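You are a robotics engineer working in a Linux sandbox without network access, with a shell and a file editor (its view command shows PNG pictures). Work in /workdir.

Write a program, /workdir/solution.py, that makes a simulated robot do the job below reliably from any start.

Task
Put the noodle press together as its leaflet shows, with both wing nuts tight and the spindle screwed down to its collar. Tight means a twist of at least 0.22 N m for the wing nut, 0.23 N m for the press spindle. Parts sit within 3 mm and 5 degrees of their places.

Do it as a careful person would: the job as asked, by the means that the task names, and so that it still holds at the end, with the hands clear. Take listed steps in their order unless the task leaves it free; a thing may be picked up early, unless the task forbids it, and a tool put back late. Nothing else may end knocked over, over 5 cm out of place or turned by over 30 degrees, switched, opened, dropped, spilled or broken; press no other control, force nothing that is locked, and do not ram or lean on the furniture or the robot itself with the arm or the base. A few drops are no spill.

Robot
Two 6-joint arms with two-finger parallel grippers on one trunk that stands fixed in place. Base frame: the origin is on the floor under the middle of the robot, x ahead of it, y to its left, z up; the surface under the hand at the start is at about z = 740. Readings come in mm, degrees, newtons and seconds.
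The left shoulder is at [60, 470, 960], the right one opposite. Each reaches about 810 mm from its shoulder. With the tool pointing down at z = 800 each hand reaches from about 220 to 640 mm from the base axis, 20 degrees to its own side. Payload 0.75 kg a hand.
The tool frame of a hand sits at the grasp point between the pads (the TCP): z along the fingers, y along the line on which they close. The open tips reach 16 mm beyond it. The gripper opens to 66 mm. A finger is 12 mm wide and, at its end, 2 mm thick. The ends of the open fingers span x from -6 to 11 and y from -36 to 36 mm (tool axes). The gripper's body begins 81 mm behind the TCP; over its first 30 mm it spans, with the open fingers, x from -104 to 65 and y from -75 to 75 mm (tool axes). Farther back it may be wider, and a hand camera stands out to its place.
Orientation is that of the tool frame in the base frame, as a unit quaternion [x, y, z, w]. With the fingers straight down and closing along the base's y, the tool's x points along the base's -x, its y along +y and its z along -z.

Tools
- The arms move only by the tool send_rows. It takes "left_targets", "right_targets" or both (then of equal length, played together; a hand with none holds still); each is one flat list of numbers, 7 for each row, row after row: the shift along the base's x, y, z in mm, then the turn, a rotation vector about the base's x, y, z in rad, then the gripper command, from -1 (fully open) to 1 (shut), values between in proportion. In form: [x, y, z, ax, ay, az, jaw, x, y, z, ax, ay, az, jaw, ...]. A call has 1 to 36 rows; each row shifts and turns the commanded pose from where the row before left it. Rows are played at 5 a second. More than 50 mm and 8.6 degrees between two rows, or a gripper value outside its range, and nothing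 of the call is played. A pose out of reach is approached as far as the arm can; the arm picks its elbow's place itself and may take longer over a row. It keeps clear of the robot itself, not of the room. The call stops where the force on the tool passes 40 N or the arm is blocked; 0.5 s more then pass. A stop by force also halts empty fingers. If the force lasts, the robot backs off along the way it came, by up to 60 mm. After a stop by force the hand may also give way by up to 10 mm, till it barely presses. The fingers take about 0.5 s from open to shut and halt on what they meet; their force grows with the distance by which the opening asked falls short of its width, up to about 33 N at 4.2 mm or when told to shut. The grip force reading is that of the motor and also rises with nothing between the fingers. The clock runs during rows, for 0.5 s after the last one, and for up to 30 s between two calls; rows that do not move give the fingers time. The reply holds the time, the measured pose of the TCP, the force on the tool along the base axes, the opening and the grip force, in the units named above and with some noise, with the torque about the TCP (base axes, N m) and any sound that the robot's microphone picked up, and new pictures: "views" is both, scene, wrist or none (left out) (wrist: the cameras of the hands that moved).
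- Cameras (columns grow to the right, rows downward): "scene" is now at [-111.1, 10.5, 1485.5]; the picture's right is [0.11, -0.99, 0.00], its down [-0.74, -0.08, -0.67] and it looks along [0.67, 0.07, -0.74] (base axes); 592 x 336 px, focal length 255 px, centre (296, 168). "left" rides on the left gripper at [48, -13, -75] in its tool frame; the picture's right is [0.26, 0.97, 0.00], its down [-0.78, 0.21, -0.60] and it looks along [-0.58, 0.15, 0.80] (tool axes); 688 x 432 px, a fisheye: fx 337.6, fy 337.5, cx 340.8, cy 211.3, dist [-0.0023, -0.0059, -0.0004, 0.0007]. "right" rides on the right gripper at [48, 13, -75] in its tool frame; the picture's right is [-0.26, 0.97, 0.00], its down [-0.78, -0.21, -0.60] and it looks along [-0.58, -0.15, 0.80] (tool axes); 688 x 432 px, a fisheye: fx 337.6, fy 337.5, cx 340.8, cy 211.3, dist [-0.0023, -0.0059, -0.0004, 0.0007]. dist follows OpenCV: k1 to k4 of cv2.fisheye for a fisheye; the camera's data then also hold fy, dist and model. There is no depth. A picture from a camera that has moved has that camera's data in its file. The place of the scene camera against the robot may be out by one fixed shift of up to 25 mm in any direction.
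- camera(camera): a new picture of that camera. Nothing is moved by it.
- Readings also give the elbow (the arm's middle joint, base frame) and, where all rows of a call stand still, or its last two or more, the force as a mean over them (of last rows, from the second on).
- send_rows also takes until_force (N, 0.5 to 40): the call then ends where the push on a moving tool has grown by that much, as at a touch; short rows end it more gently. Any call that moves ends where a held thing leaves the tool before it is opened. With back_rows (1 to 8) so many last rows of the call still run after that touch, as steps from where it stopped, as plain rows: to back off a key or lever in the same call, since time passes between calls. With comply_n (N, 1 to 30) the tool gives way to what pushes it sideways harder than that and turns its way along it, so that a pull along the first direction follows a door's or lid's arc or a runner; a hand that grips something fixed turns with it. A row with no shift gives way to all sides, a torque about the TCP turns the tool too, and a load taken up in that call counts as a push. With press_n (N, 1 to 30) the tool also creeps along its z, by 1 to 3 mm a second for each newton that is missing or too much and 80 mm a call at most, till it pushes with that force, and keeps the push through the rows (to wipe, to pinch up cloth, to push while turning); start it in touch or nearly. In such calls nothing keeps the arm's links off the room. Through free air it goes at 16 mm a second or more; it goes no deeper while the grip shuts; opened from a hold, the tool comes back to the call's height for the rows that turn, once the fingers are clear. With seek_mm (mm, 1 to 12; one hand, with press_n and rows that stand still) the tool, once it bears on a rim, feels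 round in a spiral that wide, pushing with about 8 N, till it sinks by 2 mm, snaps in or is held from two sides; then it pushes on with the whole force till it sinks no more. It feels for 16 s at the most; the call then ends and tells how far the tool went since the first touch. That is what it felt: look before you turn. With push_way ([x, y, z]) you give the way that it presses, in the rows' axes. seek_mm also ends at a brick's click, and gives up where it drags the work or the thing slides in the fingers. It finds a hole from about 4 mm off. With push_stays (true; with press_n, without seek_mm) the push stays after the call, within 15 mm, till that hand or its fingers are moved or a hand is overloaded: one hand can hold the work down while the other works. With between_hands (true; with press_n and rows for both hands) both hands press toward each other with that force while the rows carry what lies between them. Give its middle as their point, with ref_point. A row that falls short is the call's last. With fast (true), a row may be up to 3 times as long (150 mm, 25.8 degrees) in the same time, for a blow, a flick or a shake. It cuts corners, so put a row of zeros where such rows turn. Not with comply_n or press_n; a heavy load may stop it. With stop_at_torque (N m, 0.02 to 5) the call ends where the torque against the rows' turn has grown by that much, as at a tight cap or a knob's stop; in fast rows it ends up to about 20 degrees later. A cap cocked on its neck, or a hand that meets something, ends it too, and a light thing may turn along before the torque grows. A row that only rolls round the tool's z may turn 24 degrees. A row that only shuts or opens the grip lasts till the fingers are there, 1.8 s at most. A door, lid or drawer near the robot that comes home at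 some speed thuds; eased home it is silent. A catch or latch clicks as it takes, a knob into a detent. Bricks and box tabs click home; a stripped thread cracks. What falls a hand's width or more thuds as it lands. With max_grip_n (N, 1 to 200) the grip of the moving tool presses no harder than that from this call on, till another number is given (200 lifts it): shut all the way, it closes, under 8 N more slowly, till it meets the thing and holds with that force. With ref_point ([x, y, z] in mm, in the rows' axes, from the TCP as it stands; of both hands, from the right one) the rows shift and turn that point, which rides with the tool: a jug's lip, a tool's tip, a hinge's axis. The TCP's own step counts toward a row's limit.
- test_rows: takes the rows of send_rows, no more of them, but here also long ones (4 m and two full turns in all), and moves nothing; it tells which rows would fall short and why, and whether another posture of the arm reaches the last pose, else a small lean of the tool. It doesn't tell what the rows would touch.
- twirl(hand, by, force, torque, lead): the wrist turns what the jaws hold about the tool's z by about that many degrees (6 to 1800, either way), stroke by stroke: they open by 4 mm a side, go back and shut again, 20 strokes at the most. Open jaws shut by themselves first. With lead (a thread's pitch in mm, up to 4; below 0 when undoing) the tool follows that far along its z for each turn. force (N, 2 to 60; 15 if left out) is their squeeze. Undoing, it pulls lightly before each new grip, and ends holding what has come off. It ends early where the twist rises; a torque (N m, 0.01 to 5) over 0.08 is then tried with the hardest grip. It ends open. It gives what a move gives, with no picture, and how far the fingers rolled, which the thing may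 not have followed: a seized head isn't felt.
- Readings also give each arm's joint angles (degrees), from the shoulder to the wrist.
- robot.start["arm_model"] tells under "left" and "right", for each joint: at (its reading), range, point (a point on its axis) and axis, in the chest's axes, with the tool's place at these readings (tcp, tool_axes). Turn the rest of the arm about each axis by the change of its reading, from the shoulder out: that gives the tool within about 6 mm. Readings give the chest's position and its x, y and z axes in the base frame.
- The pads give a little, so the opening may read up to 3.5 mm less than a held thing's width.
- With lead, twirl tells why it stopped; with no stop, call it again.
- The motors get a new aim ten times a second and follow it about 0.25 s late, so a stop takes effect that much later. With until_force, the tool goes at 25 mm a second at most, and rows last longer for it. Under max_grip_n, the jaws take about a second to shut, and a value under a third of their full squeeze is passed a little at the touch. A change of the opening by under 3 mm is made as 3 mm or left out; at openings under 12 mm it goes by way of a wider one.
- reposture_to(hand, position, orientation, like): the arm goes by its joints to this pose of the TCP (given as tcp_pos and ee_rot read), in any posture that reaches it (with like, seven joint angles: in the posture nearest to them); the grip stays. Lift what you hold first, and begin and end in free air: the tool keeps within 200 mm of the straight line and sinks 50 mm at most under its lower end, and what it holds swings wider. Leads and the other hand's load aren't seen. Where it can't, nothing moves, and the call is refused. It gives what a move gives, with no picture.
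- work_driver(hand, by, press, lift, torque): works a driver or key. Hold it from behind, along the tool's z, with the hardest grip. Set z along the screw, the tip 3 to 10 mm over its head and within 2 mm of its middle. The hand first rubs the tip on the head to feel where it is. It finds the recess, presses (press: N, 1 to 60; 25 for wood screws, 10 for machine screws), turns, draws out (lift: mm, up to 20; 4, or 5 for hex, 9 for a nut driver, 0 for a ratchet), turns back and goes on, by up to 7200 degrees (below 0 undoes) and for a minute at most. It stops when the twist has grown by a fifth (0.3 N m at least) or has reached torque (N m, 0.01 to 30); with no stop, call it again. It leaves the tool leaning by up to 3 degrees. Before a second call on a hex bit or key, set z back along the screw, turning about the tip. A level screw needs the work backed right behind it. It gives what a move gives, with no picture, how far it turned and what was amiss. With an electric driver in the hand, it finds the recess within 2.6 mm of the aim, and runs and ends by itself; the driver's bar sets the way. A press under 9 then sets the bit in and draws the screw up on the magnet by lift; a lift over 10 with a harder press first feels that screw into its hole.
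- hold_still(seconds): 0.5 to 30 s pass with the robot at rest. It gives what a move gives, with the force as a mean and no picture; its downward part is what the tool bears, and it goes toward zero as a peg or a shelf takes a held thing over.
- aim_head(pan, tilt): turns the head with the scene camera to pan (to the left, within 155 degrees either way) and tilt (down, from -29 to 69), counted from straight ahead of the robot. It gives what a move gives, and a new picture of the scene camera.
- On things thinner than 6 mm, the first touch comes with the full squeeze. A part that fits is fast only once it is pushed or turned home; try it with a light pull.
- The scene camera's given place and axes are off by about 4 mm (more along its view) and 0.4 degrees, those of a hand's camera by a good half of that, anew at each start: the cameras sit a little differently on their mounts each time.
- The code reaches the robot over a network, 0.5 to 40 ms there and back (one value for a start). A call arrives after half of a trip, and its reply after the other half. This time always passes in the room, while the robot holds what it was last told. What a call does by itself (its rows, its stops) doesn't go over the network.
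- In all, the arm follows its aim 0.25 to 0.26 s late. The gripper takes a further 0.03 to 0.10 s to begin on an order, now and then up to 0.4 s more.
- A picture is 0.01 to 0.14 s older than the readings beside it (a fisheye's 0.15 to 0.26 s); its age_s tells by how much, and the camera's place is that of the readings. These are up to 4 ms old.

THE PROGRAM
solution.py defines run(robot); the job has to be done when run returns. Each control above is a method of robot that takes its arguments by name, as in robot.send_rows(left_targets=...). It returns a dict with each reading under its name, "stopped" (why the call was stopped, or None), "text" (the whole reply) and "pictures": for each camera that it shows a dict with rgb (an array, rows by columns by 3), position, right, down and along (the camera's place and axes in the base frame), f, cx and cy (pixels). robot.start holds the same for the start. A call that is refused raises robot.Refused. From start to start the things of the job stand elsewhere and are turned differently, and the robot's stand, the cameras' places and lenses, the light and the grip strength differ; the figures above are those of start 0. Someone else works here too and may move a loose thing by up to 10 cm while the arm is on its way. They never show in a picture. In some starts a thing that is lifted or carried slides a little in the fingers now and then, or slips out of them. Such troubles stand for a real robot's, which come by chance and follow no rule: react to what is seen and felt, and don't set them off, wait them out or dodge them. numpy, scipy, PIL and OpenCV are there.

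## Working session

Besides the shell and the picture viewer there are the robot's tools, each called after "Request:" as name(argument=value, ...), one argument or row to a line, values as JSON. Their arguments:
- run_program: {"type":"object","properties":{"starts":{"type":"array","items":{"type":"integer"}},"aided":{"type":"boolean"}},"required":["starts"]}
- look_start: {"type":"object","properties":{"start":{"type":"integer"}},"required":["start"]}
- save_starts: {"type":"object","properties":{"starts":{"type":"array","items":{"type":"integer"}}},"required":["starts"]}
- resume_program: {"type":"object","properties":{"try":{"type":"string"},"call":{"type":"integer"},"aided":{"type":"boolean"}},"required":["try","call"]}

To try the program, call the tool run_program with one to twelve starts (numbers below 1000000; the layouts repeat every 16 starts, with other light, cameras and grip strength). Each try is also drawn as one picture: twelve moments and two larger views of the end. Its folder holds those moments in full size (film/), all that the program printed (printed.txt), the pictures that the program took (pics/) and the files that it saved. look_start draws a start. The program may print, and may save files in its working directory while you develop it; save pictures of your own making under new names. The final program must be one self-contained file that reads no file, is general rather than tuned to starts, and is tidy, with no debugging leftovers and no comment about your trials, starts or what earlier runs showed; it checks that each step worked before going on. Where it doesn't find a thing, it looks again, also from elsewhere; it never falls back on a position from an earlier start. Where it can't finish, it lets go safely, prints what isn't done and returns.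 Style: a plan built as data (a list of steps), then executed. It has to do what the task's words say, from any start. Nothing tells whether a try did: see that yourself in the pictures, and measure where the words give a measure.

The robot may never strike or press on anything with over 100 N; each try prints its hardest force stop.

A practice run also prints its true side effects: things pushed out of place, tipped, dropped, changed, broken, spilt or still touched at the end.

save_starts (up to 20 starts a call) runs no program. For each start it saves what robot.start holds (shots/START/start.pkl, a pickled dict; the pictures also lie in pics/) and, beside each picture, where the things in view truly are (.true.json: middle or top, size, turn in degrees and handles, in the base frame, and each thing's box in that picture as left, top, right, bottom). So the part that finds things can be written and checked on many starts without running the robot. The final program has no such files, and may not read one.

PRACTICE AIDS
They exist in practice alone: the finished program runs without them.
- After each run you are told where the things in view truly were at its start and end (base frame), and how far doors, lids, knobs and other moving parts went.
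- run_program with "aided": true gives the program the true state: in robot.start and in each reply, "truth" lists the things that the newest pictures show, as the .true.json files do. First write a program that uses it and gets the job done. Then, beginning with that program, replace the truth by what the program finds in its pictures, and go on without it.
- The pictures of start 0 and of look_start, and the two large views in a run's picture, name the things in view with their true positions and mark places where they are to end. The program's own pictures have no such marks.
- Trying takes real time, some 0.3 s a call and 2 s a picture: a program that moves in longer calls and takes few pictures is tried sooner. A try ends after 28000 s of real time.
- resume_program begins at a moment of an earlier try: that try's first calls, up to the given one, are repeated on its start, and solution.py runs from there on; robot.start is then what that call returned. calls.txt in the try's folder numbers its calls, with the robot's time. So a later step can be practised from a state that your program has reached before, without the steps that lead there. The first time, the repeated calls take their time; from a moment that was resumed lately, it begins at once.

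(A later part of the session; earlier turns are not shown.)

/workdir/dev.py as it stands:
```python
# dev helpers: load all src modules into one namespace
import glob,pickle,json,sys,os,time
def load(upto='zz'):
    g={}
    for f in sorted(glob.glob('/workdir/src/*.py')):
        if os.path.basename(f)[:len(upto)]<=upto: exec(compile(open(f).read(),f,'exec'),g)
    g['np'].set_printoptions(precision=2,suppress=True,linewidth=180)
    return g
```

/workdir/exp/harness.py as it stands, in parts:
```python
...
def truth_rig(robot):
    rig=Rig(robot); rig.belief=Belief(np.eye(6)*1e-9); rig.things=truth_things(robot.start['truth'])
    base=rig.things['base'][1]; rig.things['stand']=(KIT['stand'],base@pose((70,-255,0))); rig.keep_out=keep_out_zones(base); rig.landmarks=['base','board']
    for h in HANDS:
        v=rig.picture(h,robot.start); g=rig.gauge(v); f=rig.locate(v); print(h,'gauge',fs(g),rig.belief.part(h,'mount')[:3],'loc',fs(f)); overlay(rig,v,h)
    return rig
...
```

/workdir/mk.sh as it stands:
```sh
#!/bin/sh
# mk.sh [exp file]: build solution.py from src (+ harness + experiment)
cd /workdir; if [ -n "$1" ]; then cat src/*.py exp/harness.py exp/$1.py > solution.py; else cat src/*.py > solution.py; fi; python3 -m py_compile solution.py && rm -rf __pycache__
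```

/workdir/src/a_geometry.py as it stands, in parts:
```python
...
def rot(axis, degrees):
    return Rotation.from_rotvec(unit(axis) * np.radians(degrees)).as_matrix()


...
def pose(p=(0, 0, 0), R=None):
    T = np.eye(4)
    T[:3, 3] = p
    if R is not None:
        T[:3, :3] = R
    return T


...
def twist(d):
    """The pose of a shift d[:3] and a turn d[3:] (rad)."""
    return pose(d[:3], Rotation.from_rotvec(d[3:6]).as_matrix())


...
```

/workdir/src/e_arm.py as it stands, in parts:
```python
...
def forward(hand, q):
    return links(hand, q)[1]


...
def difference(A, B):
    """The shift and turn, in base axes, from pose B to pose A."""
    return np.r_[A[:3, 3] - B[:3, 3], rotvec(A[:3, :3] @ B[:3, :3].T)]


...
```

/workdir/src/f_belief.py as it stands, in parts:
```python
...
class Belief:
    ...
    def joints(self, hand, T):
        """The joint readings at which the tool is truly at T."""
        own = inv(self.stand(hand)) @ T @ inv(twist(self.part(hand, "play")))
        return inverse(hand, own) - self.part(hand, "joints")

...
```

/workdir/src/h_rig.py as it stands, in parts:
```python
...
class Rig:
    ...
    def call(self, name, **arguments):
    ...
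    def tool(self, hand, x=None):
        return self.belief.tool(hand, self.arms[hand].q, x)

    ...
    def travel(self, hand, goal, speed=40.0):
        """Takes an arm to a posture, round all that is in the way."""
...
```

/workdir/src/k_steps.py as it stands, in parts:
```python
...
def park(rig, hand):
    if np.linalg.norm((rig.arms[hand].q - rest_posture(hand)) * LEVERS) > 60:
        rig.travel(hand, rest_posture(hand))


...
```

```bash
cd /workdir && cat src/i_grasps.py src/j_layout.py src/k_steps.py exp/harness.py exp/e6.py exp/e5.py ov.py jl.py tplan.py
```

```text
# -------------------------------------------------------------------- grasps
PAD = np.array([3.5, 0, 8.0])  # the middle of a finger's end, in the tool frame


def spins(count):
    return np.array([pose(R=rot(Z, 360 * k / count)) for k in range(count)])


class Handling:
    """How a kind of part can be held. The fingers always close along its x.

    points: the (y, z) that the pads may take; leans: the tool's angles from the part's axis;
    turns: how often the part is alike in a full turn; drop: how far it is lowered into its place.
    """

    def __init__(self, width, points, leans, turns, drop, two_ended=False, rests=()):
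        self.width, self.drop = width, drop
        self.opening = min(width + 16, FULL_OPENING)
        self.likes = spins(turns)
        if two_ended:
            self.likes = np.vstack([self.likes, self.likes @ about(np.array([0, 0, two_ended / 2]), rot(X, 180))])
        self.rests = [np.eye(4), *rests]
        self.grasps, self.costs = [], []
        for y, z, cost in points:
            for lean in sorted({sign * lean for lean in leans for sign in (1, -1)}):
                self.grasps.append(pose((0, y, z), rot(X, lean) @ np.c_[Y, X, -Z]) @ pose(-PAD))
                self.costs.append(cost + 0.3 * (lean / 60) ** 2)
        self.grasps, self.costs = np.array(self.grasps), np.array(self.costs)


def lying(radius, middle):
    return pose(radius * Z, rot(X, 90)) @ pose(-middle * Z)


HANDLING = {
    "cradle": Handling(62, [(y, 12, (y / 50) ** 2) for y in range(-80, 81, 10)], range(0, 56, 5), 2, 160),
    "die": Handling(58, [(0, 20, 0), (0, 18, 0)], range(0, 71, 10), 24, 22),
    "barrel": Handling(48.8, [(0, 63, 0), (0, 50, 0.1)], range(0, 91, 10), 24, 30, 75, [lying(24.4, 37.5)]),
    "piston": Handling(41, [(0, 53, 0)], range(0, 91, 10), 24, 50, rests=[lying(20.5, 29)]),
    "sleeve": Handling(21.4, [(0, 78, 0), (0, 60, 0.2)], range(0, 91, 10), 24, 145, 90, [lying(10.7, 45)]),
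    "bar": Handling(32, [(y, 12, (y / 50) ** 2) for y in range(-45, 46, 15)], range(0, 56, 5), 2, 40),
    "nut": Handling(40, [(y, 16, 0.2 * abs(y)) for y in (-3, 0, 3)], range(0, 126, 5), 2, 20, rests=[lying(9, 11)]),
    "spindle": Handling(16, [(y, 73, abs(y) / 50) for y in (-15, 0, 15)], range(0, 56, 10), 2, 45),
}


def ease(rig, hand, kind, parts, grasps, rises, bodies, opening):
    """What it costs to hold parts at these poses by these grasps, and at some heights above them (parts x grasps)."""
    tools = (parts[:, None] @ grasps).reshape(-1, 4, 4)
    cost = np.where(tools[:, 2, 2] < -0.1, 0.0, np.inf)
    postures = []
    for rise in rises:
        postures.append(rig.belief.joints(hand, pose(rise * Z) @ tools))
        cost = np.maximum(cost, strain(postures[-1]) + np.where(np.abs(postures[-1] - postures[0]).max(1) < 1.2, 0, np.inf))
    room = np.full(len(tools), ROOMY)
    for q in postures:
        ok = np.flatnonzero(np.isfinite(cost) & (room > 0))
        if len(ok):
            room[ok] = np.minimum(room[ok], hand_clearance(*rig.belief.links(hand, q[ok]), opening, bodies))
    cost = np.where(room > 0, cost + 0.6 * np.exp(-np.maximum(room, 0) / 3), np.inf)
    return cost.reshape(len(parts), len(grasps))


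def clear_of_palm(kind):
    """Which grasps keep the part itself away from the gripper's body."""
    return PALM_CLOUD.clearance(HANDLING[kind].grasps, [(KIT[kind], np.eye(4))]) > 0


class Carry:
    """A way to move a part: with this hand, taking it as if it stood at start, by this grasp, to end."""

    def __init__(self, cost, hand, start, grasp, end, final):
        self.cost, self.hand, self.start, self.grasp, self.end, self.final = cost, hand, start, grasp, end, final


def plan_carry(rig, name, start, ends, spots, lift=30.0, shunned=()):
    """The best way to bring a part to one of the ends or, failing that, to a spot from which it can be brought there."""
    kind = kind_of(name)
    how, bodies = HANDLING[kind], rig.obstacles(but=[name])
    usable = clear_of_palm(kind)
    grasps, own_cost = how.grasps[usable], how.costs[usable]
    starts = start @ how.likes
    taking = {hand: ease(rig, hand, kind, starts, grasps, (0, lift / 2, lift), bodies, how.opening) for hand in HANDS}
    heights = np.linspace(0, how.drop, 2 + int(how.drop / 30))
    putting = {hand: ease(rig, hand, kind, ends, grasps, heights, bodies, how.opening - 6) for hand in HANDS}
    plans = []
    for hand in HANDS:
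        cost = taking[hand].min(0) + putting[hand].min(0) + own_cost
        k = cost.argmin()
        plans.append(Carry(cost[k], hand, starts[taking[hand][:, k].argmin()], grasps[k], ends[putting[hand][:, k].argmin()], True))
    best = min(plans, key=lambda plan: plan.cost)
    if best.cost < STOP_OVER:
        return best
    flats = spins(24)
    for spot in spots:
        for rest in how.rests:
            rests = pose(spot) @ flats @ rest
            alike = (rests[:, None] @ how.likes).reshape(-1, 4, 4)
            same, which = np.unique(alike.round(2).reshape(len(alike), -1) + 0.0, axis=0, return_index=True, return_inverse=True)[1:]
            there = {hand: ease(rig, hand, kind, alike[same], grasps, (0, 30), bodies, how.opening)[which.ravel()]
                     .reshape(len(rests), len(how.likes), -1) for hand in HANDS}
            onward = np.min([(there[hand] + putting[hand].min(0) + own_cost).min((1, 2)) for hand in HANDS], 0)
            onward = np.minimum(onward, 4 * STOP_OVER + np.min([there[hand].min((1, 2)) for hand in HANDS], 0))
            for hand in HANDS:
                cost = there[hand] + taking[hand].min(0) + own_cost + onward[:, None, None] + STOP_OVER
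                r, s, k = np.unravel_index(cost.argmin(), cost.shape)
                plans.append(Carry(cost[r, s, k], hand, starts[taking[hand][:, k].argmin()], grasps[k], rests[r] @ how.likes[s], False))
    best = min(plans, key=lambda plan: plan.cost)
    if not np.isfinite(best.cost):
        raise Setback("no way to take the " + name)
    return best


STOP_OVER = 2.5  # the cost of setting a part down on the way


# ---------------------------------------------------------------- the bench
BOARD_TOP, TABLE_TOP = 752.0, 740.0
ROD = 70.0
SEATS = {  # where each part ends, from the middle of the base's underside
    "cradle": (0, 0, 64), "die": (0, 0, 70), "barrel": (0, 0, 78.5), "piston": (0, 0, 78.5),
    "sleeve left": (0, ROD, 78), "sleeve right": (0, -ROD, 78), "bar": (0, 0, 168),
    "nut left": (0, ROD, 184), "nut right": (0, -ROD, 184), "spindle": (0, 0, 148)}


def keep_out_zones(base):
    """The table, the robot's own deck and arm mounts, and what lies beyond the board's far and left edges."""
    leaflet, heap = Shape(), Shape()
    leaflet.hull(np.array([(x, y, z) for y in (-300, 340) for x, z in ((185, -12), (400, -12), (250, 260), (400, 260))]), WHITE)
    heap.drum(95, -12, 135, RED, (167, 530))
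    zones = [(block((-300, -1200, 640), (1200, 1200, TABLE_TOP)), np.eye(4)), (block((-300, -620, 640), (180, 620, 840)), np.eye(4)),
             (leaflet, base), (heap, base)]
    return zones + [(block((-75, -75, -130), (75, 75, 50)), pose(shoulder(hand))) for hand in HANDS]


def free_spots(rig, name, count=3):
    """Places on the board, within easy reach of both hands, with the most room around them."""
    base = rig.things["base"][1]
    grid = apply(base, [(x, y, 0) for x in range(-140, 141, 20) for y in range(-340, 341, 20)])
    bodies = rig.keep_out[1:] + [body for key, body in rig.things.items() if key not in (name, "board")]
    room = np.min([shape.distance(apply(inv(T), grid + lift * Z)) for shape, T in bodies for lift in (5, 15)], 0)
    size = KIT[kind_of(name)].radius
    far = np.max([np.linalg.norm(grid - shoulder(hand), axis=1) for hand in HANDS], 0)
    score = np.minimum(room - size, 50) - 0.3 * np.maximum(far - 580, 0) - 1000 * (room < size + 15)
    spots = []
    for _ in range(count):
        spots.append(grid[score.argmax()])
        score = score - 1000 * (np.linalg.norm(grid - spots[-1], axis=1) < 90)
    return spots


# --------------------------------------------------------------- handling
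def rest_posture(hand):
    return np.radians([-10 if hand == "left" else 10, -25, 115, 0, 80, 0])


def park(rig, hand):
    if np.linalg.norm((rig.arms[hand].q - rest_posture(hand)) * LEVERS) > 60:
        rig.travel(hand, rest_posture(hand))


def vantage(rig, hand, point, elevation, distance, across=None):
    """A posture in which a hand's camera has a free view of a point, if it can be across a given direction."""
    grid = np.meshgrid(np.arange(0, 360, 20), np.minimum(elevation + np.array([-12, 0, 12, 25]), 88),
                       distance * np.array([1, 1.25, 1.6, 2.1]), [18, 36, 54], np.arange(0, 360, 30))
    azimuth, up, far, aim, roll = (g.ravel() for g in grid)
    angles = np.c_[azimuth, -90 - up, roll, aim]
    R = Rotation.from_euler("ZYZ", angles[:, :3], degrees=True).as_matrix()
    eyes = point - far[:, None] * R[:, :, 2]
    tools = np.tile(np.eye(4), (len(R), 1, 1))
    tools[:, :3, :3] = R @ turns(1, np.radians(aim))
    tools[:, :3, 3] = eyes - tools[:, :3, :3] @ rig.arms[hand].mounts[0][:3, 3]
    q = rig.belief.joints(hand, tools)
    cost = strain(q) + 2 * np.log(far / distance) + ((up - elevation) / 25) ** 2 + 0.2 * (aim > 40)
    cost += np.linalg.norm((q - rig.arms[hand].q) * LEVERS, axis=1) / 2000
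    if across is not None:
        cost += 2 * (unit(R[:, :2, 2]) @ unit(across[:2])) ** 2
    order = np.argsort(cost)[:min(1500, np.isfinite(cost).sum())]
    order = order[rig.clearance(hand, q[order]) > ROOMY - 1]
    for shape, T in rig.arm_bodies(other(hand)) + rig.keep_out:
        depth = shape.cast(apply(inv(T), point), unit(eyes[order] - point) @ T[:3, :3], 3.0)[0]
        cost[order] += 3 * (depth < far[order])
    if not len(order):
        raise Setback("no place to look from")
    return q[order[cost[order].argmin()]]


def refind(rig, hand, name, mm, degrees):
    """Looks at a resting part again, and corrects its pose."""
    view = rig.look(hand)
    shape, T = rig.things[name]
    fit = rig.match(view, shape, T, spread_of((mm, mm, 0.5), (0.3, 0.3, degrees)), but=[name])
    if fit.share < 0.25:
        raise Setback("the %s is not where it was" % name)
    rig.things[name] = shape, fit.pose
    return fit


def take(rig, name, plan):
    hand, arm, how = plan.hand, rig.arms[plan.hand], HANDLING[kind_of(name)]
    shape, T = rig.things[name]
    held = inv(T) @ plan.start @ plan.grasp
    above = apply(T, shape.corners)[:, 2].max() - apply(T @ held, PAD)[2] + 14
    turning = 0 if len(how.likes) > 2 else 1

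    def target(rise):
        return shifted(rig.things[name][1] @ held, rise * Z)

    park(rig, other(hand))
    arm.opening = how.opening
    rig.travel(hand, rig.belief.joints(hand, target(above + 35)))
    refind(rig, hand, name, 6, 5 * turning)
    rig.glide(hand, target(above + 3))
    rig.settle(hand, target(above), 1.0, 2)
    refind(rig, hand, name, 1.5, 1.5 * turning)
    rig.settle(hand, target(above - 3))
    rig.glide(hand, target(1), 6.0)
    rig.settle(hand, target(0), 1.0, 2)
    rig.fingers(hand, 0)
    if not how.width - 5 < arm.width < how.width + 3:
        raise Setback("the fingers missed the " + name)
    del rig.things[name]
    arm.held = name
    rig.belief.take(hand, inv(plan.grasp), spread_of((1.5, 0.4, 1.5), (1.5, 4, 1.5)))


# ---- development harness
import pickle, time, os, traceback
np.set_printoptions(precision=2, suppress=True, linewidth=200)
NAMES={'press base':'base','noodle press board':'board','drying stand':'stand','press spindle':'spindle','spacer sleeve':'sleeve','cradle plate':'cradle','cross bar':'bar','noodle die':'die','press barrel':'barrel','piston':'piston','wing nut':'nut'}
def truth_things(things):
    out={}; multi={'sleeve':[],'nut':[]}
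    for t in things:
        n=NAMES.get(t['name'])
        if not n: continue
        yaw=t['yaw']+90*(n in('base','board','stand','cradle','bar','spindle')); h=t['size'][2]
        T=pose(t['centre'],rot(Z,yaw)@rot(X,t['tilt']))@pose((0,0,-h/2 if n!='board' else 6))
        if t['tilt']==0 and n!='board': T[2,3]=t['foot_top_z'][0]
        if n in multi: multi[n].append(T)
        else: out[n]=(KIT[n],T)
    for n,L in multi.items():
        for side,T in zip(('left','right'),sorted(L,key=lambda T:-T[1,3])): out[n+' '+side]=(KIT[n],T)
    return out
DEV=dict(n=0,log=[])
_call=Rig.call
def call(self,name,**a):
    r=_call(self,name,**a); DEV['n']+=1
    DEV['log'].append((DEV['n'],name,a,{k:(v if k!='pictures' else {c:{x:y for x,y in p.items() if x!='rgb'} for c,p in v.items()}) for k,v in r.items()}))
    if r['stopped'] or 'out of reach' in r['text']: print(' #%d'%DEV['n'],name,'STOPPED',r['stopped'],[l for l in r['text'].split('\n') if 'reach' in l])
    snd=[l for l in r['text'].split('\n') if 'sound' in l or 'heard' in l]
    if snd: print(' #%d'%DEV['n'],snd)
    return r
Rig.call=call
def overlay(rig,view,tag=''):
    im=cv2.resize(np.clip(view.rgb,0,255).astype('uint8')[...,::-1],None,fx=2,fy=2,interpolation=cv2.INTER_CUBIC)
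    e=Edges(view,list(rig.things.values())+rig.held_bodies())
    if len(e):
        off,q=e.match(1.5)
        for p,o,qq in zip(e.uv,off,q): cv2.circle(im,tuple(int(x) for x in np.rint((p+0.5)*2-0.5)),1,(0,255,0) if qq*np.exp(-o*o/2)>0.3 else (255,0,255),-1)
    cv2.imwrite('ov%03d%s.jpg'%(DEV['n'],tag),im if view.owner=='scene' else im[::-1,::-1],[1,88])
def fs(f): return 'none' if f is None else '%.2f/%.0f z%.1f'%(f.share,f.support,np.linalg.norm(f.z))
def ps(T,ref=None):
    if ref is not None: T=inv(ref)@T
    return '%s %s'%(T[:3,3].round(1),np.degrees(rotvec(T)).round(1))
def truth_of(rig,name):
    return [(t['centre'],t['yaw'],t['tilt']) for t in rig.reply.get('truth',[]) if NAMES.get(t['name'])==kind_of(name)]
_look=Rig.look
def look(self,camera):
    v=_look(self,camera); s=' #%d look %s loc %s'%(DEV['n'],camera,fs(v.located))
    for h,f in v.watched.items():
        T=self.carried(h); sh=KIT[kind_of(self.arms[h].held)]
        s+=' | %s %s mid %s truth %s'%(self.arms[h].held,fs(f),ps(T@pose(sh.centre)),truth_of(self,self.arms[h].held))
    print(s); overlay(self,v); return v
Rig.look=look
_match=Rig.match
def match(self,view,shape,guess,spread,but=()):
    f=_match(self,view,shape,guess,spread,but); print('    match',but,fs(f),ps(f.pose@pose(shape.centre))); return f
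Rig.match=match
_settle=Rig.settle
def settle(self,hand,goal,within=0.6,tries=4):
    errs=[]
    for _ in range(tries+1):
        d=difference(goal,self.tool(hand)); errs.append('%.1f/%.2f'%(np.linalg.norm(d[:3]),np.degrees(np.linalg.norm(d[3:]))))
        n=DEV['n']
        if _<tries: _settle(self,hand,goal,within,1)
        if DEV['n']==n: break
    print('    settle',errs,-d[:3].round(1))
Rig.settle=settle
def checkpoint(rig,tag,**extra):
    st={k:v for k,v in rig.__dict__.items() if k not in('robot','reply','things','keep_out','arms','belief')}
    pickle.dump(dict(st=st,things={k:v[1] for k,v in rig.things.items()},arms={h:a.__dict__ for h,a in rig.arms.items()},belief=rig.belief.__dict__,n=DEV['n'],extra=extra),open('cp_%s.pkl'%tag,'wb'))
    print('CHECKPOINT',tag,'call',DEV['n'])
def restore(robot,path):
    c=pickle.load(open('/workdir/runs/'+path,'rb')); rig=Rig(robot); rig.__dict__.update(c['st'])
    rig.things={k:(KIT[kind_of(k)],T) for k,T in c['things'].items()}; rig.keep_out=keep_out_zones(rig.things['base'][1])
    for h,d in c['arms'].items(): rig.arms[h].__dict__.update(d)
    rig.belief=Belief(np.eye(6)); rig.belief.__dict__.update(c['belief']); DEV['n']=c['n']
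    return rig,c['extra']
def truth_rig(robot):
    rig=Rig(robot); rig.belief=Belief(np.eye(6)*1e-9); rig.things=truth_things(robot.start['truth'])
    base=rig.things['base'][1]; rig.things['stand']=(KIT['stand'],base@pose((70,-255,0))); rig.keep_out=keep_out_zones(base); rig.landmarks=['base','board']
    for h in HANDS:
        v=rig.picture(h,robot.start); g=rig.gauge(v); f=rig.locate(v); print(h,'gauge',fs(g),rig.belief.part(h,'mount')[:3],'loc',fs(f)); overlay(rig,v,h)
    return rig
def run(robot):
    t=time.time()
    try: main(robot)
    except Exception: print(traceback.format_exc()[-1500:])
    pickle.dump(DEV['log'],open('log.pkl','wb')); print('real time %.0f s, calls %d'%(time.time()-t,DEV['n']))
def main(robot):
    rig=truth_rig(robot); base=rig.things['base'][1]; h='left'; arm=rig.arms[h]
    park(rig,'right'); rng=np.random.default_rng(1); log=[]
    T0=base@pose((0,20,260),rot(X,-55)@np.c_[Y,X,-Z])
    rig.travel(h,rig.belief.joints(h,T0))
    for n,still in ((1,1),(3,1),(6,1)):
        play=np.radians([.28,.5,.25,.2,.2,.25]); lead=np.zeros(6); E=[]
        for k in range(8):
            goal=T0@twist(np.r_[rng.normal(size=3)*2,rng.normal(size=3)*0.01]); qg=rig.belief.joints(h,goal); errs=[]
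            for it in range(4):
                e=qg-arm.q; move=np.abs(e)*LEVERS>np.where(e*lead>0,0.1,0.3); e=e*move
                take=np.where(move&(e*lead<play*np.abs(e)),play*np.sign(e)-lead,0)
                cs=[take*s for s in np.linspace(0,1,n+1)]+[take+e*s for s in (0.5-0.5*np.cos(np.linspace(0,np.pi,n+1)))[1:]]; cs+=[cs[-1]]*still
                rows=[[*difference(forward(h,arm.q+b),forward(h,arm.q+a)),-1] for a,b in zip(cs,cs[1:])]
                q0=arm.q; rig.call('send_rows',left_targets=np.ravel(rows).tolist())
                log.append((n,lead.copy(),take,e,arm.q-q0))
                lead=np.clip(lead+take+e-(arm.q-q0),-play,play)
                d=difference(goal,rig.tool(h)); errs.append((np.linalg.norm(d[:3]),np.degrees(np.linalg.norm(d[3:]))))
            E.append(errs)
        print(n,'pos',np.array(E)[...,0].T,'ang',np.array(E)[...,1].mean(0))
    pickle.dump(log,open('steps.pkl','wb'))
    arm.aim=arm.q; park(rig,h)
    rig.travel('right',vantage(rig,'right',apply(base,(0,-70,205)),5,60))
    rig.look('right')
def main(robot):
    rig=truth_rig(robot); base=rig.things['base'][1]; name='cradle'
    how=HANDLING[name]; T=rig.things[name][1]
    G=pose((0,70,11),rot(X,-45)@np.c_[Y,X,-Z])@pose(-PAD)
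    plan=Carry(0,'left',T,G,base@pose(SEATS[name]),True); h='left'
    take(rig,name,plan); print('width',rig.arms[h].width,rig.reply[h+'_grasp_force'])
    checkpoint(rig,'took')
    rig.glide(h,shifted(rig.tool(h),40*Z),8); print('F',rig.reply[h+'_contact_force'],rig.reply[h+'_wrist_torque'],rig.arms[h].width)
    rig.look(h); print('grip',ps(rig.belief.grip(h),inv(G)))
    rig.call('hold_still',seconds=10); rig.belief.loosen(h,'grip',spread_of(0.5,(0.5,3,0.5)))
    rig.look(h); print('grip',ps(rig.belief.grip(h),inv(G)))
    goal=shifted(plan.end,165*Z)
    rig.travel(h,rig.belief.joints(h,goal@inv(rig.belief.grip(h))),25)
    rig.belief.loosen(h,'grip',spread_of(0.5,(0.5,3,0.5)))
    rig.look(h); print('grip',ps(rig.belief.grip(h),inv(G)))
    rig.travel('right',vantage(rig,'right',apply(base,(0,0,210)),0,170,Y))
    rig.look('right'); print('grip',ps(rig.belief.grip(h),inv(G)))
    checkpoint(rig,'hover')
import sys,cv2,glob,numpy as np
# ov.py run cols scale n[:x0,y0,x1,y1] ...   (overlays of a run; box in the 688x432 picture as shown)
run=sorted(glob.glob('/workdir/runs/%s*'%sys.argv[1]))[-1]; cols=int(sys.argv[2]); sc=float(sys.argv[3]); ims=[]
for a in sys.argv[4:]:
    n,_,box=a.partition(':')
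    if n[0]=='p':
        f=glob.glob(run+'/pics/%03d*.png'%int(n[1:]))[0]; im=cv2.resize(cv2.imread(f),None,fx=2,fy=2,interpolation=cv2.INTER_CUBIC); im=im if 'scene' in f else im[::-1,::-1]
    else: im=cv2.imread(sorted(glob.glob(run+'/ov%s*.jpg'%n.zfill(3)))[0])
    if box: x0,y0,x1,y1=[2*int(v) for v in box.split(',')]; im=im[y0:y1,x0:x1]
    im=cv2.resize(im,None,fx=sc/2,fy=sc/2,interpolation=cv2.INTER_AREA if sc<2 else cv2.INTER_CUBIC); cv2.putText(im,n,(3,14),0,0.5,(0,255,255),1); ims.append(im)
H,W=max(i.shape[0] for i in ims),max(i.shape[1] for i in ims)
ims=[np.pad(i,((0,H-i.shape[0]),(0,W-i.shape[1]),(0,0))) for i in ims]
while len(ims)%cols: ims.append(0*ims[0])
cv2.imwrite('/workdir/pics/a.png',np.vstack([np.hstack(ims[i:i+cols]) for i in range(0,len(ims),cols)]))
from devv import *
import sys,glob
L=pickle.load(open(sorted(glob.glob('runs/%s*'%sys.argv[1]))[-1]+'/log.pkl','rb')); h=sys.argv[2]; a,b=int(sys.argv[3]),int(sys.argv[4])
prev=None
for n,name,arg,r in L:
    q=read_joints(h,r)
    if prev is not None and a<=n<=b and h+'_targets' in arg:
        rows=np.array(arg[h+'_targets']).reshape(-1,7); T=forward(h,prev)
        for w in rows: T=pose(T[:3,3]+w[:3],Rotation.from_rotvec(w[3:6]).as_matrix()@T[:3,:3])
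        tau=jacobian(h,q).T@np.r_[np.array(r[h+'_contact_force'])/1000,r[h+'_wrist_torque']]
        print(n,len(rows),'cmd',np.degrees(inverse(h,T)-prev),'got',np.degrees(q-prev),'tau',tau)
    prev=q
print(np.degrees(prev))
from devv import *
import json,sys
def all_truth(s):
    seen={}
    for c in ['scene','left','right']:
        for t in json.load(open(f'shots/{s}/pics/000_{c}.true.json'))['things']: seen[(t['name'],tuple(t.get('centre',[])))]=t
    return list(seen.values())
def named(things):
    B=truth_bodies(things); out={}
    for k,b in B.items():
        n=k.strip("'")
        if n in('sleeve','nut'): continue
        out[n]=b
    for n in('sleeve','nut'):
        L=sorted([b for k,b in B.items() if k.strip("'")==n],key=lambda b:-b[1][1,3])
        for side,b in zip(('left','right'),L): out[n+' '+side]=b
    return out
class Fake:
    def __init__(s,st): s.start=st
def mkrig(s):
    rig=Rig(Fake(pickle.load(open(f'shots/{s}/start.pkl','rb')))); rig.belief=Belief(np.eye(6)*1e-9)
    rig.things=named(all_truth(s)); base=rig.things['base'][1]; rig.things['stand']=(KIT['stand'],base@pose((70,-255,0)))
    rig.keep_out=keep_out_zones(base); return rig
def tell(p):
    G=p.grasp; a,b=p.start@G,p.end@G; pt=apply(G,PAD)
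    return '%s %.1f%s y%.0f z%.0f lean %.0f | take tilt %.0f az %.0f put tilt %.0f az %.0f'%(p.hand[0],p.cost,'' if p.final else ' VIA %s'%p.end[:3,3].round(),pt[1],pt[2],np.degrees(np.arctan2(G[1,2],-G[2,2])),angle_between(a[:3,2],-Z),yaw_of(-a[:3,2]),angle_between(b[:3,2],-Z),yaw_of(-b[:3,2]))
if __name__=='__main__':
  for s in map(int,sys.argv[1:]):
    rig=mkrig(s); base=rig.things['base'][1]; print('--',s,base[:2,3])
    for name,seat in SEATS.items():
        if name not in rig.things: rig.things[name]=(KIT[kind_of(name)],base@pose(seat)); continue
        kind=kind_of(name); ends=base@pose(seat)@spins(2 if kind in('cradle','bar') else 24)
        if kind=='piston': ends=pose(30*Z)@ends
        if kind=='nut': ends=pose(22*Z)@ends
        if kind=='spindle': ends=pose(30*Z)@ends
        for hop in range(4):
            t=time.time()
            try: p=plan_carry(rig,name,rig.things[name][1],ends,free_spots(rig,name),lift={'sleeve':70,'spindle':45}.get(kind,30))
            except Setback as e: print('  ',name,'FAIL'); break
            print('  ',name,tell(p),'%.1fs'%(time.time()-t)); rig.things[name]=(KIT[kind],p.end)
            if p.final: break
        rig.things[name]=(KIT[kind],base@pose(seat))
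```

```bash
cd /workdir && ls runs runs/011_start9 runs/011_start9/pics && python3 ov.py 011 1 1.5 101 && cat plan.txt | head -50; cat devv.py
```

```text
runs:
002_start1
003_start8
004_start8
005_start8
006_start8
007_start0
007_start3
007_start8
008_start9
009_start9
010_start9
011_start9

runs/011_start9:
calls.txt
film
film.png
log.pkl
ov000left.jpg
ov000right.jpg
ov101.jpg
pics
printed.txt
solution.py
steps.pkl

runs/011_start9/pics:
000_left.json
000_left.png
000_right.json
000_right.png
000_scene.json
000_scene.png
130_right.json
130_right.png
-- 0 [457.  40.]
   cradle l 2.4 y60 z12 lean -55 | take tilt 55 az -107 put tilt 55 az 90 0.2s
   die l 0.3 y0 z20 lean -10 | take tilt 10 az 156 put tilt 10 az 120 0.1s
   barrel l 0.0 y0 z63 lean 10 | take tilt 10 az -106 put tilt 10 az 105 0.1s
   piston l 0.6 y0 z53 lean 20 | take tilt 20 az -85 put tilt 20 az 90 0.1s
   sleeve left r 0.4 y0 z78 lean 60 | take tilt 60 az 165 put tilt 60 az -150 0.2s
   sleeve right r 0.1 y0 z78 lean 30 | take tilt 30 az -180 put tilt 30 az -105 0.2s
   bar l 0.4 y0 z12 lean 20 | take tilt 20 az -90 put tilt 20 az 90 0.1s
   nut left r 1.3 y-3 z16 lean 65 | take tilt 25 az 10 put tilt 65 az -150 0.1s
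   spindle r 0.4 y0 z73 lean 50 | take tilt 50 az 180 put tilt 50 az -90 0.0s
-- 1 [357.  90.]
   cradle FAIL
   die l 0.2 y0 z20 lean 0 | take tilt 0 az -180 put tilt 0 az -180 0.2s
   barrel l 0.3 y0 z63 lean 50 | take tilt 40 az -96 put tilt 50 az 180 0.2s
   piston l 0.6 y0 z53 lean 0 | take tilt 0 az -180 put tilt 0 az -180 0.1s
   sleeve left l 0.4 y0 z78 lean 40 | take tilt 40 az 150 put tilt 40 az -135 0.4s
   sleeve right r 0.1 y0 z78 lean 30 | take tilt 30 az -180 put tilt 30 az -75 0.3s
   bar l 0.2 y0 z12 lean 0 | take tilt 0 az -180 put tilt 0 az -180 0.1s
   nut left r 1.4 y-3 z16 lean 80 | take tilt 10 az 0 put tilt 80 az -150 0.2s
   nut right r 5.8 VIA [254. -59. 761.] y-3 z16 lean 100 | take tilt 10 az -149 put tilt 10 az 105 3.7s
   nut right r 1.1 y-3 z16 lean 35 | take tilt 55 az -75 put tilt 35 az -90 0.2s
   spindle r 0.2 y0 z73 lean 40 | take tilt 40 az 180 put tilt 40 az -90 0.0s
-- 2 [457.  40.]
   cradle l 2.6 y-70 z12 lean 45 | take tilt 45 az 90 put tilt 45 az 90 3.9s
   die l 0.5 y0 z20 lean -30 | take tilt 30 az -171 put tilt 30 az 180 0.1s
   barrel l 0.0 y0 z63 lean 10 | take tilt 10 az -165 put tilt 10 az 105 0.1s
   piston l 0.6 y0 z53 lean 20 | take tilt 20 az -150 put tilt 20 az 90 0.1s
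   sleeve left r 0.4 y0 z78 lean 60 | take tilt 60 az 165 put tilt 60 az -150 0.2s
   sleeve right r 0.1 y0 z78 lean 30 | take tilt 30 az -180 put tilt 30 az -105 0.2s
   bar l 0.4 y0 z12 lean 20 | take tilt 20 az -90 put tilt 20 az 90 0.1s
   nut left FAIL
   nut right r 1.5 y-3 z16 lean 70 | take tilt 20 az -6 put tilt 70 az -90 0.1s
   spindle r 0.4 y0 z73 lean 50 | take tilt 50 az 180 put tilt 50 az -90 0.0s
-- 3 [407. -10.]
   cradle l 2.7 y60 z12 lean -55 | take tilt 55 az 70 put tilt 55 az 90 4.0s
   die r 0.3 y0 z20 lean -10 | take tilt 10 az -59 put tilt 10 az -120 0.3s
   barrel l 0.1 y0 z63 lean -30 | take tilt 30 az 75 put tilt 30 az 180 0.2s
   piston l 0.6 y0 z53 lean 20 | take tilt 20 az 13 put tilt 20 az 165 0.1s
   sleeve left r 0.2 y0 z78 lean -40 | take tilt 40 az 150 put tilt 40 az -105 0.3s
   sleeve right r 0.1 y0 z78 lean -10 | take tilt 10 az 60 put tilt 10 az -135 0.3s
   bar l 0.4 y0 z12 lean 20 | take tilt 20 az -94 put tilt 20 az 90 0.1s
   nut left FAIL
   nut right r 1.0 y-3 z16 lean 35 | take tilt 55 az 152 put tilt 35 az -90 0.1s
   spindle r 0.1 y0 z73 lean -20 | take tilt 20 az 180 put tilt 20 az -120 0.0s
-- 4 [407.  40.]
   cradle l 2.3 y-70 z12 lean 45 | take tilt 45 az 71 put tilt 45 az 90 0.2s
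   die l 0.2 y0 z20 lean 0 | take tilt 0 az -180 put tilt 0 az -180 0.3s
   barrel l 0.0 y0 z63 lean 10 | take tilt 10 az -147 put tilt 10 az 75 0.2s
   piston l 0.6 y0 z53 lean -10 | take tilt 10 az -138 put tilt 10 az 165 0.1s
   sleeve left r 0.4 y0 z78 lean 50 | take tilt 50 az 165 put tilt 50 az -150 0.3s
import dev,pickle,time; G=dev.load(); globals().update(G)
def toolpose(r,h): return pose(r[h+'_tcp_pos'],Rotation.from_quat(r[h+'_ee_rot']).as_matrix())
def mkview(r,h):
    v=View(r['pictures'][h]); v.hand=h; v.read=v.pose.copy(); v.r=r
    if h!='scene':
        v.tool=toolpose(r,h); v.mount=inv(v.tool)@v.pose; v.w=r[h+'_gripper_width']; setpose(v,v.pose)
    return v
def setpose(v,T):
    v.pose=T
    if v.hand!='scene': v.blockers=[(FINGERS[s],T@inv(v.mount)@pose(s*Y*v.w/2),2.5) for s in(1,-1)]
def truth_bodies(things,K=None):
    K=K or KIT; out={}
    for t in things:
        n={'press base':'base','noodle press board':'board','drying stand':'stand','press spindle':'spindle','spacer sleeve':'sleeve','cradle plate':'cradle','cross bar':'bar','noodle die':'die','press barrel':'barrel','piston':'piston','wing nut':'nut'}.get(t['name'])
        if not n: continue
        c=np.array(t['centre']); yaw=t['yaw']; h=t['size'][2]
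        if n in('base','board','stand','cradle','bar','spindle'): yaw+=90
        R=rot(Z,yaw)@rot(X,t['tilt'])
        T=pose(c,R)@pose((0,0,-h/2 if n!='board' else 6))
        if t['tilt']==0 and n!='board': T[2,3]=t['foot_top_z'][0]
        k=n
        while k in out: k+="'"
        out[k]=(K[n],T)
    return out
def draw(v,bodies,others=(),sc=2,box=None,gam=1):
    im=np.clip(v.rgb,0,255)[...,::-1]
    im=cv2.resize(((im/255)**gam*255).astype('uint8'),None,fx=sc,fy=sc,interpolation=cv2.INTER_CUBIC)
    e=Edges(v,bodies,others)
    if len(e):
        off,q=e.match(1.5)
        for p,o,qq in zip(e.uv,off,q):
            cv2.circle(im,tuple(int(x) for x in np.rint((p+0.5)*sc-0.5)),1,(0,255,0) if qq*np.exp(-o*o/2)>0.3 else (255,0,255),-1)
    if isinstance(box,str) and len(e):
        c=(e.uv.min(0)+e.uv.max(0))/2; r=np.ptp(e.uv,axis=0).max()/2+12; box=np.r_[np.maximum(c-r,0),c+r].astype(int)
    if box is not None and not isinstance(box,str): im=im[int(box[1]*sc):int(box[3]*sc),int(box[0]*sc):int(box[2]*sc)]
    return im if v.hand=='scene' else im[::-1,::-1].copy()
def sheet(ims,cols,size,out='pics/a.png',labels=None):
    r=[]
    for i,a in enumerate(ims):
        k=min(size[0]/a.shape[1],size[1]/a.shape[0]); a=cv2.resize(a,(min(size[0],int(a.shape[1]*k)),min(size[1],int(a.shape[0]*k))),interpolation=cv2.INTER_AREA)
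        a=np.pad(a,((0,size[1]-a.shape[0]),(0,size[0]-a.shape[1]),(0,0)))
        if labels: cv2.putText(a,str(labels[i]),(3,14),0,0.45,(0,255,255),1)
        r.append(a)
    while len(r)%cols: r.append(0*r[0])
    cv2.imwrite('/workdir/'+out,np.vstack([np.hstack(r[i:i+cols]) for i in range(0,len(r),cols)]))
```

View /workdir/start0/pics/000_scene.png

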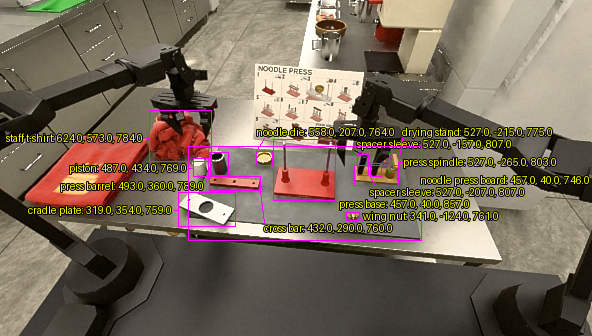

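View /workdir/pics/a.png

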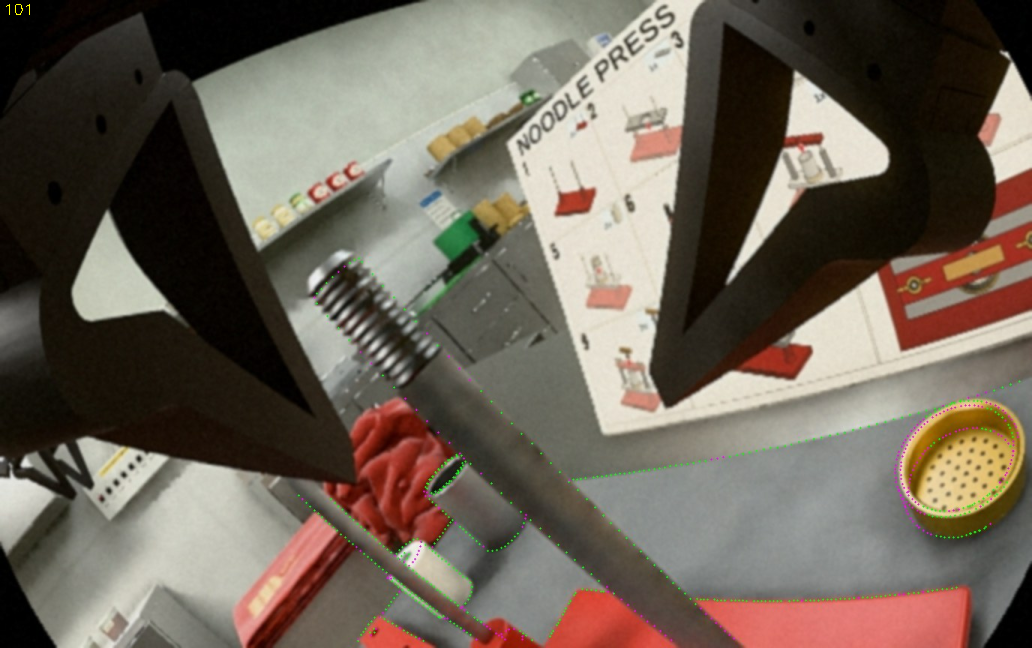

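```bash
cd /workdir && cat runs/011_start9/printed.txt | tail -40; head -20 runs/011_start9/calls.txt; python3 -c "
import pickle
L=pickle.load(open('runs/011_start9/log.pkl','rb'))
print(L[5][3]['text'])
print(L[5][3].keys())
"; cat shots/9/pics/000_scene.true.json | head -c 3500
```

```text
left gauge 0.89/161 z1.9 [-1.77 -1.89 -0.56] loc 0.79/132 z2.1
right gauge 0.85/149 z2.5 [-2.39  2.23 -0.55] loc 0.68/238 z1.4
1 pos [[11.33  2.84  3.05  2.43  2.38  2.72  6.11  4.01]
 [ 1.45  5.79  3.06  1.05  3.19  3.55  2.74  1.64]
 [ 1.38  1.62  4.07  1.43  0.82  1.58  1.51  2.77]
 [ 1.9   1.69  1.33  2.22  1.91  1.81  1.34  3.21]] ang [0.51 0.52 0.45 0.3 ]
3 pos [[4.69 5.89 4.14 2.48 1.98 6.64 5.48 1.06]
 [4.9  1.18 1.19 0.76 1.24 1.19 3.16 0.92]
 [2.98 2.06 0.82 1.63 1.02 1.31 1.9  1.07]
 [1.3  3.21 1.4  1.97 1.95 1.85 1.02 2.09]] ang [0.56 0.37 0.39 0.36]
6 pos [[3.65 7.83 4.38 4.67 9.51 4.88 8.14 0.95]
 [2.71 0.81 1.51 1.11 2.21 4.64 5.01 1.41]
 [1.06 2.23 2.2  4.01 3.39 2.37 0.37 1.22]
 [2.74 2.97 4.87 0.75 1.57 2.23 1.61 3.52]] ang [0.61 0.49 0.42 0.48]
 #101 look right loc 0.60/200 z1.4
real time 135 s, calls 101
1 3.7 s send_rows
2 9.2 s send_rows
3 10.4 s send_rows
4 11.5 s send_rows
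5 12.6 s send_rows
6 13.7 s send_rows
7 14.8 s send_rows
8 16.0 s send_rows
9 17.1 s send_rows
10 18.2 s send_rows
11 19.4 s send_rows
12 20.5 s send_rows
13 21.6 s send_rows
14 22.7 s send_rows
15 23.8 s send_rows
16 25.0 s send_rows
17 26.1 s send_rows
18 27.2 s send_rows
19 28.4 s send_rows
20 29.5 s send_rows
clock: 13.7
left_tcp_pos: [469.5, -33.5, 1023.4]
left_ee_rot: [0.614, 0.628, -0.337, 0.34]
left_contact_force: [3.4, -1.3, -2.2]
left_wrist_torque: [0.07, -0.02, -0.13]
left_gripper_width: 66.1
left_grasp_force: 0.1
left_joint angles: [39.5, 37.3, 0.0, 58.5, 52.7, 53.4, -70.3]
left_elbow: [236.8, 323.9, 1161.9]
right_tcp_pos: [317.8, -423.2, 1066.5]
right_ee_rot: [-0.088, 0.992, 0.019, 0.088]
right_contact_force: [3.8, 2.9, 2.7]
right_wrist_torque: [0.0, 0.04, -0.06]
right_gripper_width: 66.1
right_grasp_force: 0.0
right_joint angles: [9.2, -25.1, 0.0, 114.0, 1.4, 80.9, -1.1]
right_elbow: [-12.9, -481.8, 1257.1]
left joints allow a turn about the tool's z of: [100.0, -240.0]
chest position: [0.1, 0.1, 959.8]
chest axes: [[1.0, 0.0, 0.0], [0.0, 1.0, 0.0], [0.0, 0.0, 1.0]]
head pan, tilt: [9.9, 56.4]
dict_keys(['stopped', 'text', 'clock', 'left_tcp_pos', 'left_ee_rot', 'left_contact_force', 'left_wrist_torque', 'left_gripper_width', 'left_grasp_force', 'left_joint angles', 'left_elbow', 'right_tcp_pos', 'right_ee_rot', 'right_contact_force', 'right_wrist_torque', 'right_gripper_width', 'right_grasp_force', 'right_joint angles', 'right_elbow', "left joints allow a turn about the tool's z of", 'chest position', 'chest axes', 'head pan, tilt', 'truth', 'pictures'])
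{"time_s": 0.0, "things": [{"name": "cradle plate", "centre": [342.0, 190.0, 759.0], "size": [176.0, 62.0, 14.0], "yaw": -90.0, "tilt": 0, "foot_top_z": [752.0, 766.0], "box": [236, 147, 295, 173]}, {"name": "noodle die", "centre": [572.0, -161.0, 764.0], "size": [58.0, 58.0, 24.0], "yaw": -166.0, "tilt": 0, "foot_top_z": [752.0, 776.0], "box": [371, 112, 389, 127]}, {"name": "press barrel", "centre": [572.0, 195.0, 789.0], "size": [49.0, 49.0, 75.0], "yaw": -90.0, "tilt": 0, "foot_top_z": [752.0, 827.0], "box": [271, 88, 286, 114]}, {"name": "piston", "centre": [495.0, 200.0, 781.0], "size": [41.0, 41.0, 58.0], "yaw": 9.0, "tilt": 0, "foot_top_z": [752.0, 810.0], "box": [266, 109, 279, 129]}, {"name": "spacer sleeve", "centre": [527.0, -257.0, 807.0], "size": [21.0, 22.0, 90.0], "yaw": -90.0, "tilt": 0, "foot_top_z": [762.0, 852.0]}, {"name": "spacer sleeve", "centre": [527.0, -307.0, 807.0], "size": [21.0, 22.0, 90.0], "yaw": -90.0, "tilt": 0, "foot_top_z": [762.0, 852.0], "box": [421, 114, 439, 138]}, {"name": "cross bar", "centre": [432.0, 190.0, 760.0], "size": [176.0, 32.0, 16.0], "yaw": -90.0, "tilt": 0, "foot_top_z": [752.0, 768.0], "box": [245, 129, 299, 146]}, {"name": "wing nut", "centre": [298.0, 60.0, 761.0], "size": [40.0, 18.0, 22.0], "yaw": -7.0, "tilt": 90, "foot_top_z": [752.0, 770.0], "box": [300, 172, 310, 184]}, {"name": "wing nut", "centre": [363.0, -236.0, 761.0], "size": [40.0, 18.0, 22.0], "yaw": 85.0, "tilt": 90, "foot_top_z": [752.0, 770.0], "box": [397, 169, 411, 178]}, {"name": "press spindle", "centre": [527.0, -365.0, 803.0], "size": [68.0, 22.0, 82.0], "yaw": 0.0, "tilt": 0, "foot_top_z": [762.0, 844.0], "box": [444, 113, 458, 133]}, {"name": "press base", "centre": [457.0, -60.0, 857.0], "size": [210.0, 120.0, 210.0], "yaw": -90.0, "tilt":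 0, "foot_top_z": [752.0, 962.0], "box": [314, 90, 386, 162]}, {"name": "noodle press board", "centre": [457.0, -60.0, 746.0], "size": [740.0, 340.0, 12.0], "yaw": -90.0, "tilt": 0, "foot_top_z": [740.0, 752.0], "box": [225, 96, 473, 209]}, {"name": "drying stand", "centre": [527.0, -315.0, 775.0], "size": [150.0, 70.0, 46.0], "yaw": -90.0, "tilt": 0, "foot_top_z": [752.0, 798.0], "box": [403, 125, 453, 149]}]}
```

```bash
cd /workdir && cat exp/e3.py exp/e4.py exp/e2.py | cut -c1-220; cat runs/006_start8/printed.txt | head -60 | cut -c1-200
```

```text
import pickle
def run(robot):
    h='left'; last=robot.start; qc=read_joints(h,last); log=[]
    def path(qs,tag):
        nonlocal qc,last
        rows=[]
        for q in qs:
            rows+=[*difference(forward(h,q),forward(h,qc)),-1]; qc=q
        last=robot.send_rows(left_targets=[float(x) for x in rows])
        log.append((tag,qc.copy(),read_joints(h,last),np.r_[last[h+'_contact_force'],last[h+'_wrist_torque']],last['left_tcp_pos'],last['left_joint angles'],last['left_ee_rot']))
    def ori(yaw,pitch): return rot(Z,yaw)@rot(Y,180-pitch)
    rng=np.random.default_rng(0)
    for k,(p,o) in enumerate([([380,250,930],(-30,30)),([407,-30,1020],(-70,45))]):
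        q0=inverse(h,pose(p,ori(*o)))
        path(np.linspace(qc,q0,16)[1:],'move')
        a=np.radians([0.1,0.1,0.15,0.3,0.3,0.3])
        for d in [1]*10+[-1]*20+[1]*20+[-1]*10: path([qc+d*a],'loop%d'%k)
        for i in range(8):
            qt=q0+rng.normal(size=6)*np.radians(0.7)
            path([qt],'step%d'%k)
            A=np.radians([0.6,0.8,-0.8,1.2,1.2,-1.2])
            n=1+i%2
            path([qt+A*m*(-1)**j for j,m in enumerate([1.4,1.2,1,0.85,0.7,0.55,0.4,0.25,0.1,0]) for _ in range(n)],'dither%d_%d'%(k,n))
    pickle.dump(log,open('log.pkl','wb'))
import pickle,os
def run(robot):
    log=[]
    try: print('can read', os.listdir('/workdir/src'), os.getcwd(), os.cpu_count())
    except Exception as e: print('no read',e)
    for w in (44,22,6):
        j=1-2*w/66
        r=robot.send_rows(left_targets=[0,0,0,0,0,0,j]*4,right_targets=[0,0,0,0,0,0,j]*4,views='wrist'); log.append(r)
        print(w,r['left_gripper_width'],r['right_gripper_width'],r['left_grasp_force'])
    r=robot.send_rows(left_targets=[0,0,0,0,0,0,1]*4,right_targets=[0,0,0,0,0,0,1]*4)
    print(r['left_gripper_width'],r['right_gripper_width'],r['left_grasp_force'],r['right_grasp_force'])
    pickle.dump(log,open('log.pkl','wb'))
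def run(robot):
    b=B(robot); h='left'
    b.go(h,[380,100,1000],ori(-50,30),views='none')
    p0,R0=b.pose(h)
    for ax in (0,1,2):
        out=[]
        for d in [0,0]+[1]*10+[-1]*20+[1]*10:
            v=[0]*6; v[ax]=d
            b.send(h,v+[-1])
            out.append(b.pose(h)[0]-p0)
        print('axis',ax); print(np.array(out).T)
    out=[]
    for d in [0]+[1]*6+[-1]*12+[1]*6:
        b.send(h,[0,0,0,0,0,d*np.radians(0.5),-1])
        p,R=b.pose(h); out.append([*(p-p0),*np.degrees((R*R0.inv()).as_rotvec())])
    print(np.array(out).T)
    for i in range(3):
        b.last=robot.hold_still(seconds=3); print(b.pose(h)[0]-p0,b.last['left_contact_force'])
    # gripper views
    b.go('left',[400,60,1060],ori(-90,60),views='none')
    b.go('right',[400,-190,1080],ori(90,50),jaw=-1)
    b.go('right',[250,-60,1090],ori(45,50),jaw=-1)
    b.go('left',[400,60,1060],ori(-90,60,90),views='none')
    b.go('right',[400,-190,1080],ori(90,50),jaw=-1)
    b.go('right',[400,-190,1080],ori(90,50),jaw=1)
    b.go('right',[400,-190,1080],ori(90,50),jaw=0)
    b.go('left',[400,60,1060],ori(-90,60,90),views='wrist')
    b.go('left',[400,60,1060],ori(-90,60),views='wrist')
    b.go('left',[350,300,1060],ori(0,0),views='none')
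    b.jaw['right']=-1
    for p,o in [([400,-170,1040],(45,0)),([340,-200,1000],(45,10)),([320,-130,990],(10,10)),([320,-110,900],(0,20)),([330,-200,880],(40,25)),([390,-250,920],(80,25)),([450,-270,990],(100,20)),([330,-180,1040],(45,40,170)
        b.go('right',p,ori(*o))
    for p,o in [([400,0,1040],(-55,10)),([340,-20,1000],(-45,15)),([320,-70,990],(-10,15)),([320,-50,900],(-10,25)),([350,0,880],(-50,25)),([410,30,920],(-90,25)),([400,30,1000],(-60,45,170)),([450,80,950],(-40,10)),([52
        b.go('left',p,ori(*o))
    b.save()
```

```bash
cd /workdir && cat > exp/e7.py <<'EOF'
def main(robot):
    rig=truth_rig(robot); base=rig.things['base'][1]; h='left'; arm=rig.arms[h]
    park(rig,'right'); rng=np.random.default_rng(1)
    T0=base@pose((-28,20,280),rot(X,-25)@np.c_[Y,X,-Z])
    rig.travel(h,rig.belief.joints(h,T0))
    c=arm.q.copy()
    def send(qs):
        nonlocal c
        rows=[]
        for q in qs: rows+=[*difference(forward(h,q),forward(h,c)),-1]; c=q
        rig.call('send_rows',left_targets=[float(v) for v in rows])
    A=np.radians([0.6,0.8,-0.8,1.2,1.2,-1.2]); B=np.radians([1.3,-1.6,-1.2,1.5,-1.2,1.5])
    V={'dither2':lambda q:[q+A*m*(-1)**j for j,m in enumerate([1.4,1.2,1,0.85,0.7,0.55,0.4,0.25,0.1,0]) for _ in range(2)],
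       'dither1':lambda q:[q+1.6*A*m*(-1)**j for j,m in enumerate([1,1,1,1,.9,.8,.7,.6,.5,.4,.3,.2,.1,0])],
       'back2':lambda q:[q+B*m for m in (1,1,1,.5,0,0)],
       'back6':lambda q:[q+B*m for m in (1,1,1,.75,.5,.3,.15,.05,0,0)]}
    for name,f in V.items():
        E=[];Q=[]
        for k in range(5):
            goal=T0@twist(np.r_[rng.normal(size=3)*3,rng.normal(size=3)*0.01]); qg=rig.belief.joints(h,goal); errs=[]
            for it in range(3):
                send(f(c+(qg-arm.q)))
                d=difference(goal,rig.tool(h)); errs.append((np.linalg.norm(d[:3]),np.degrees(np.linalg.norm(d[3:]))))
                Q.append(np.degrees(c-arm.q))
            E.append(errs)
        print(name,'pos',np.array(E)[...,0].T,'ang',np.array(E)[...,1].mean(0),'lead mean',np.mean(Q,0),'sd',np.std(Q,0))
EOF
./mk.sh e7
```

```text
(no output)
```

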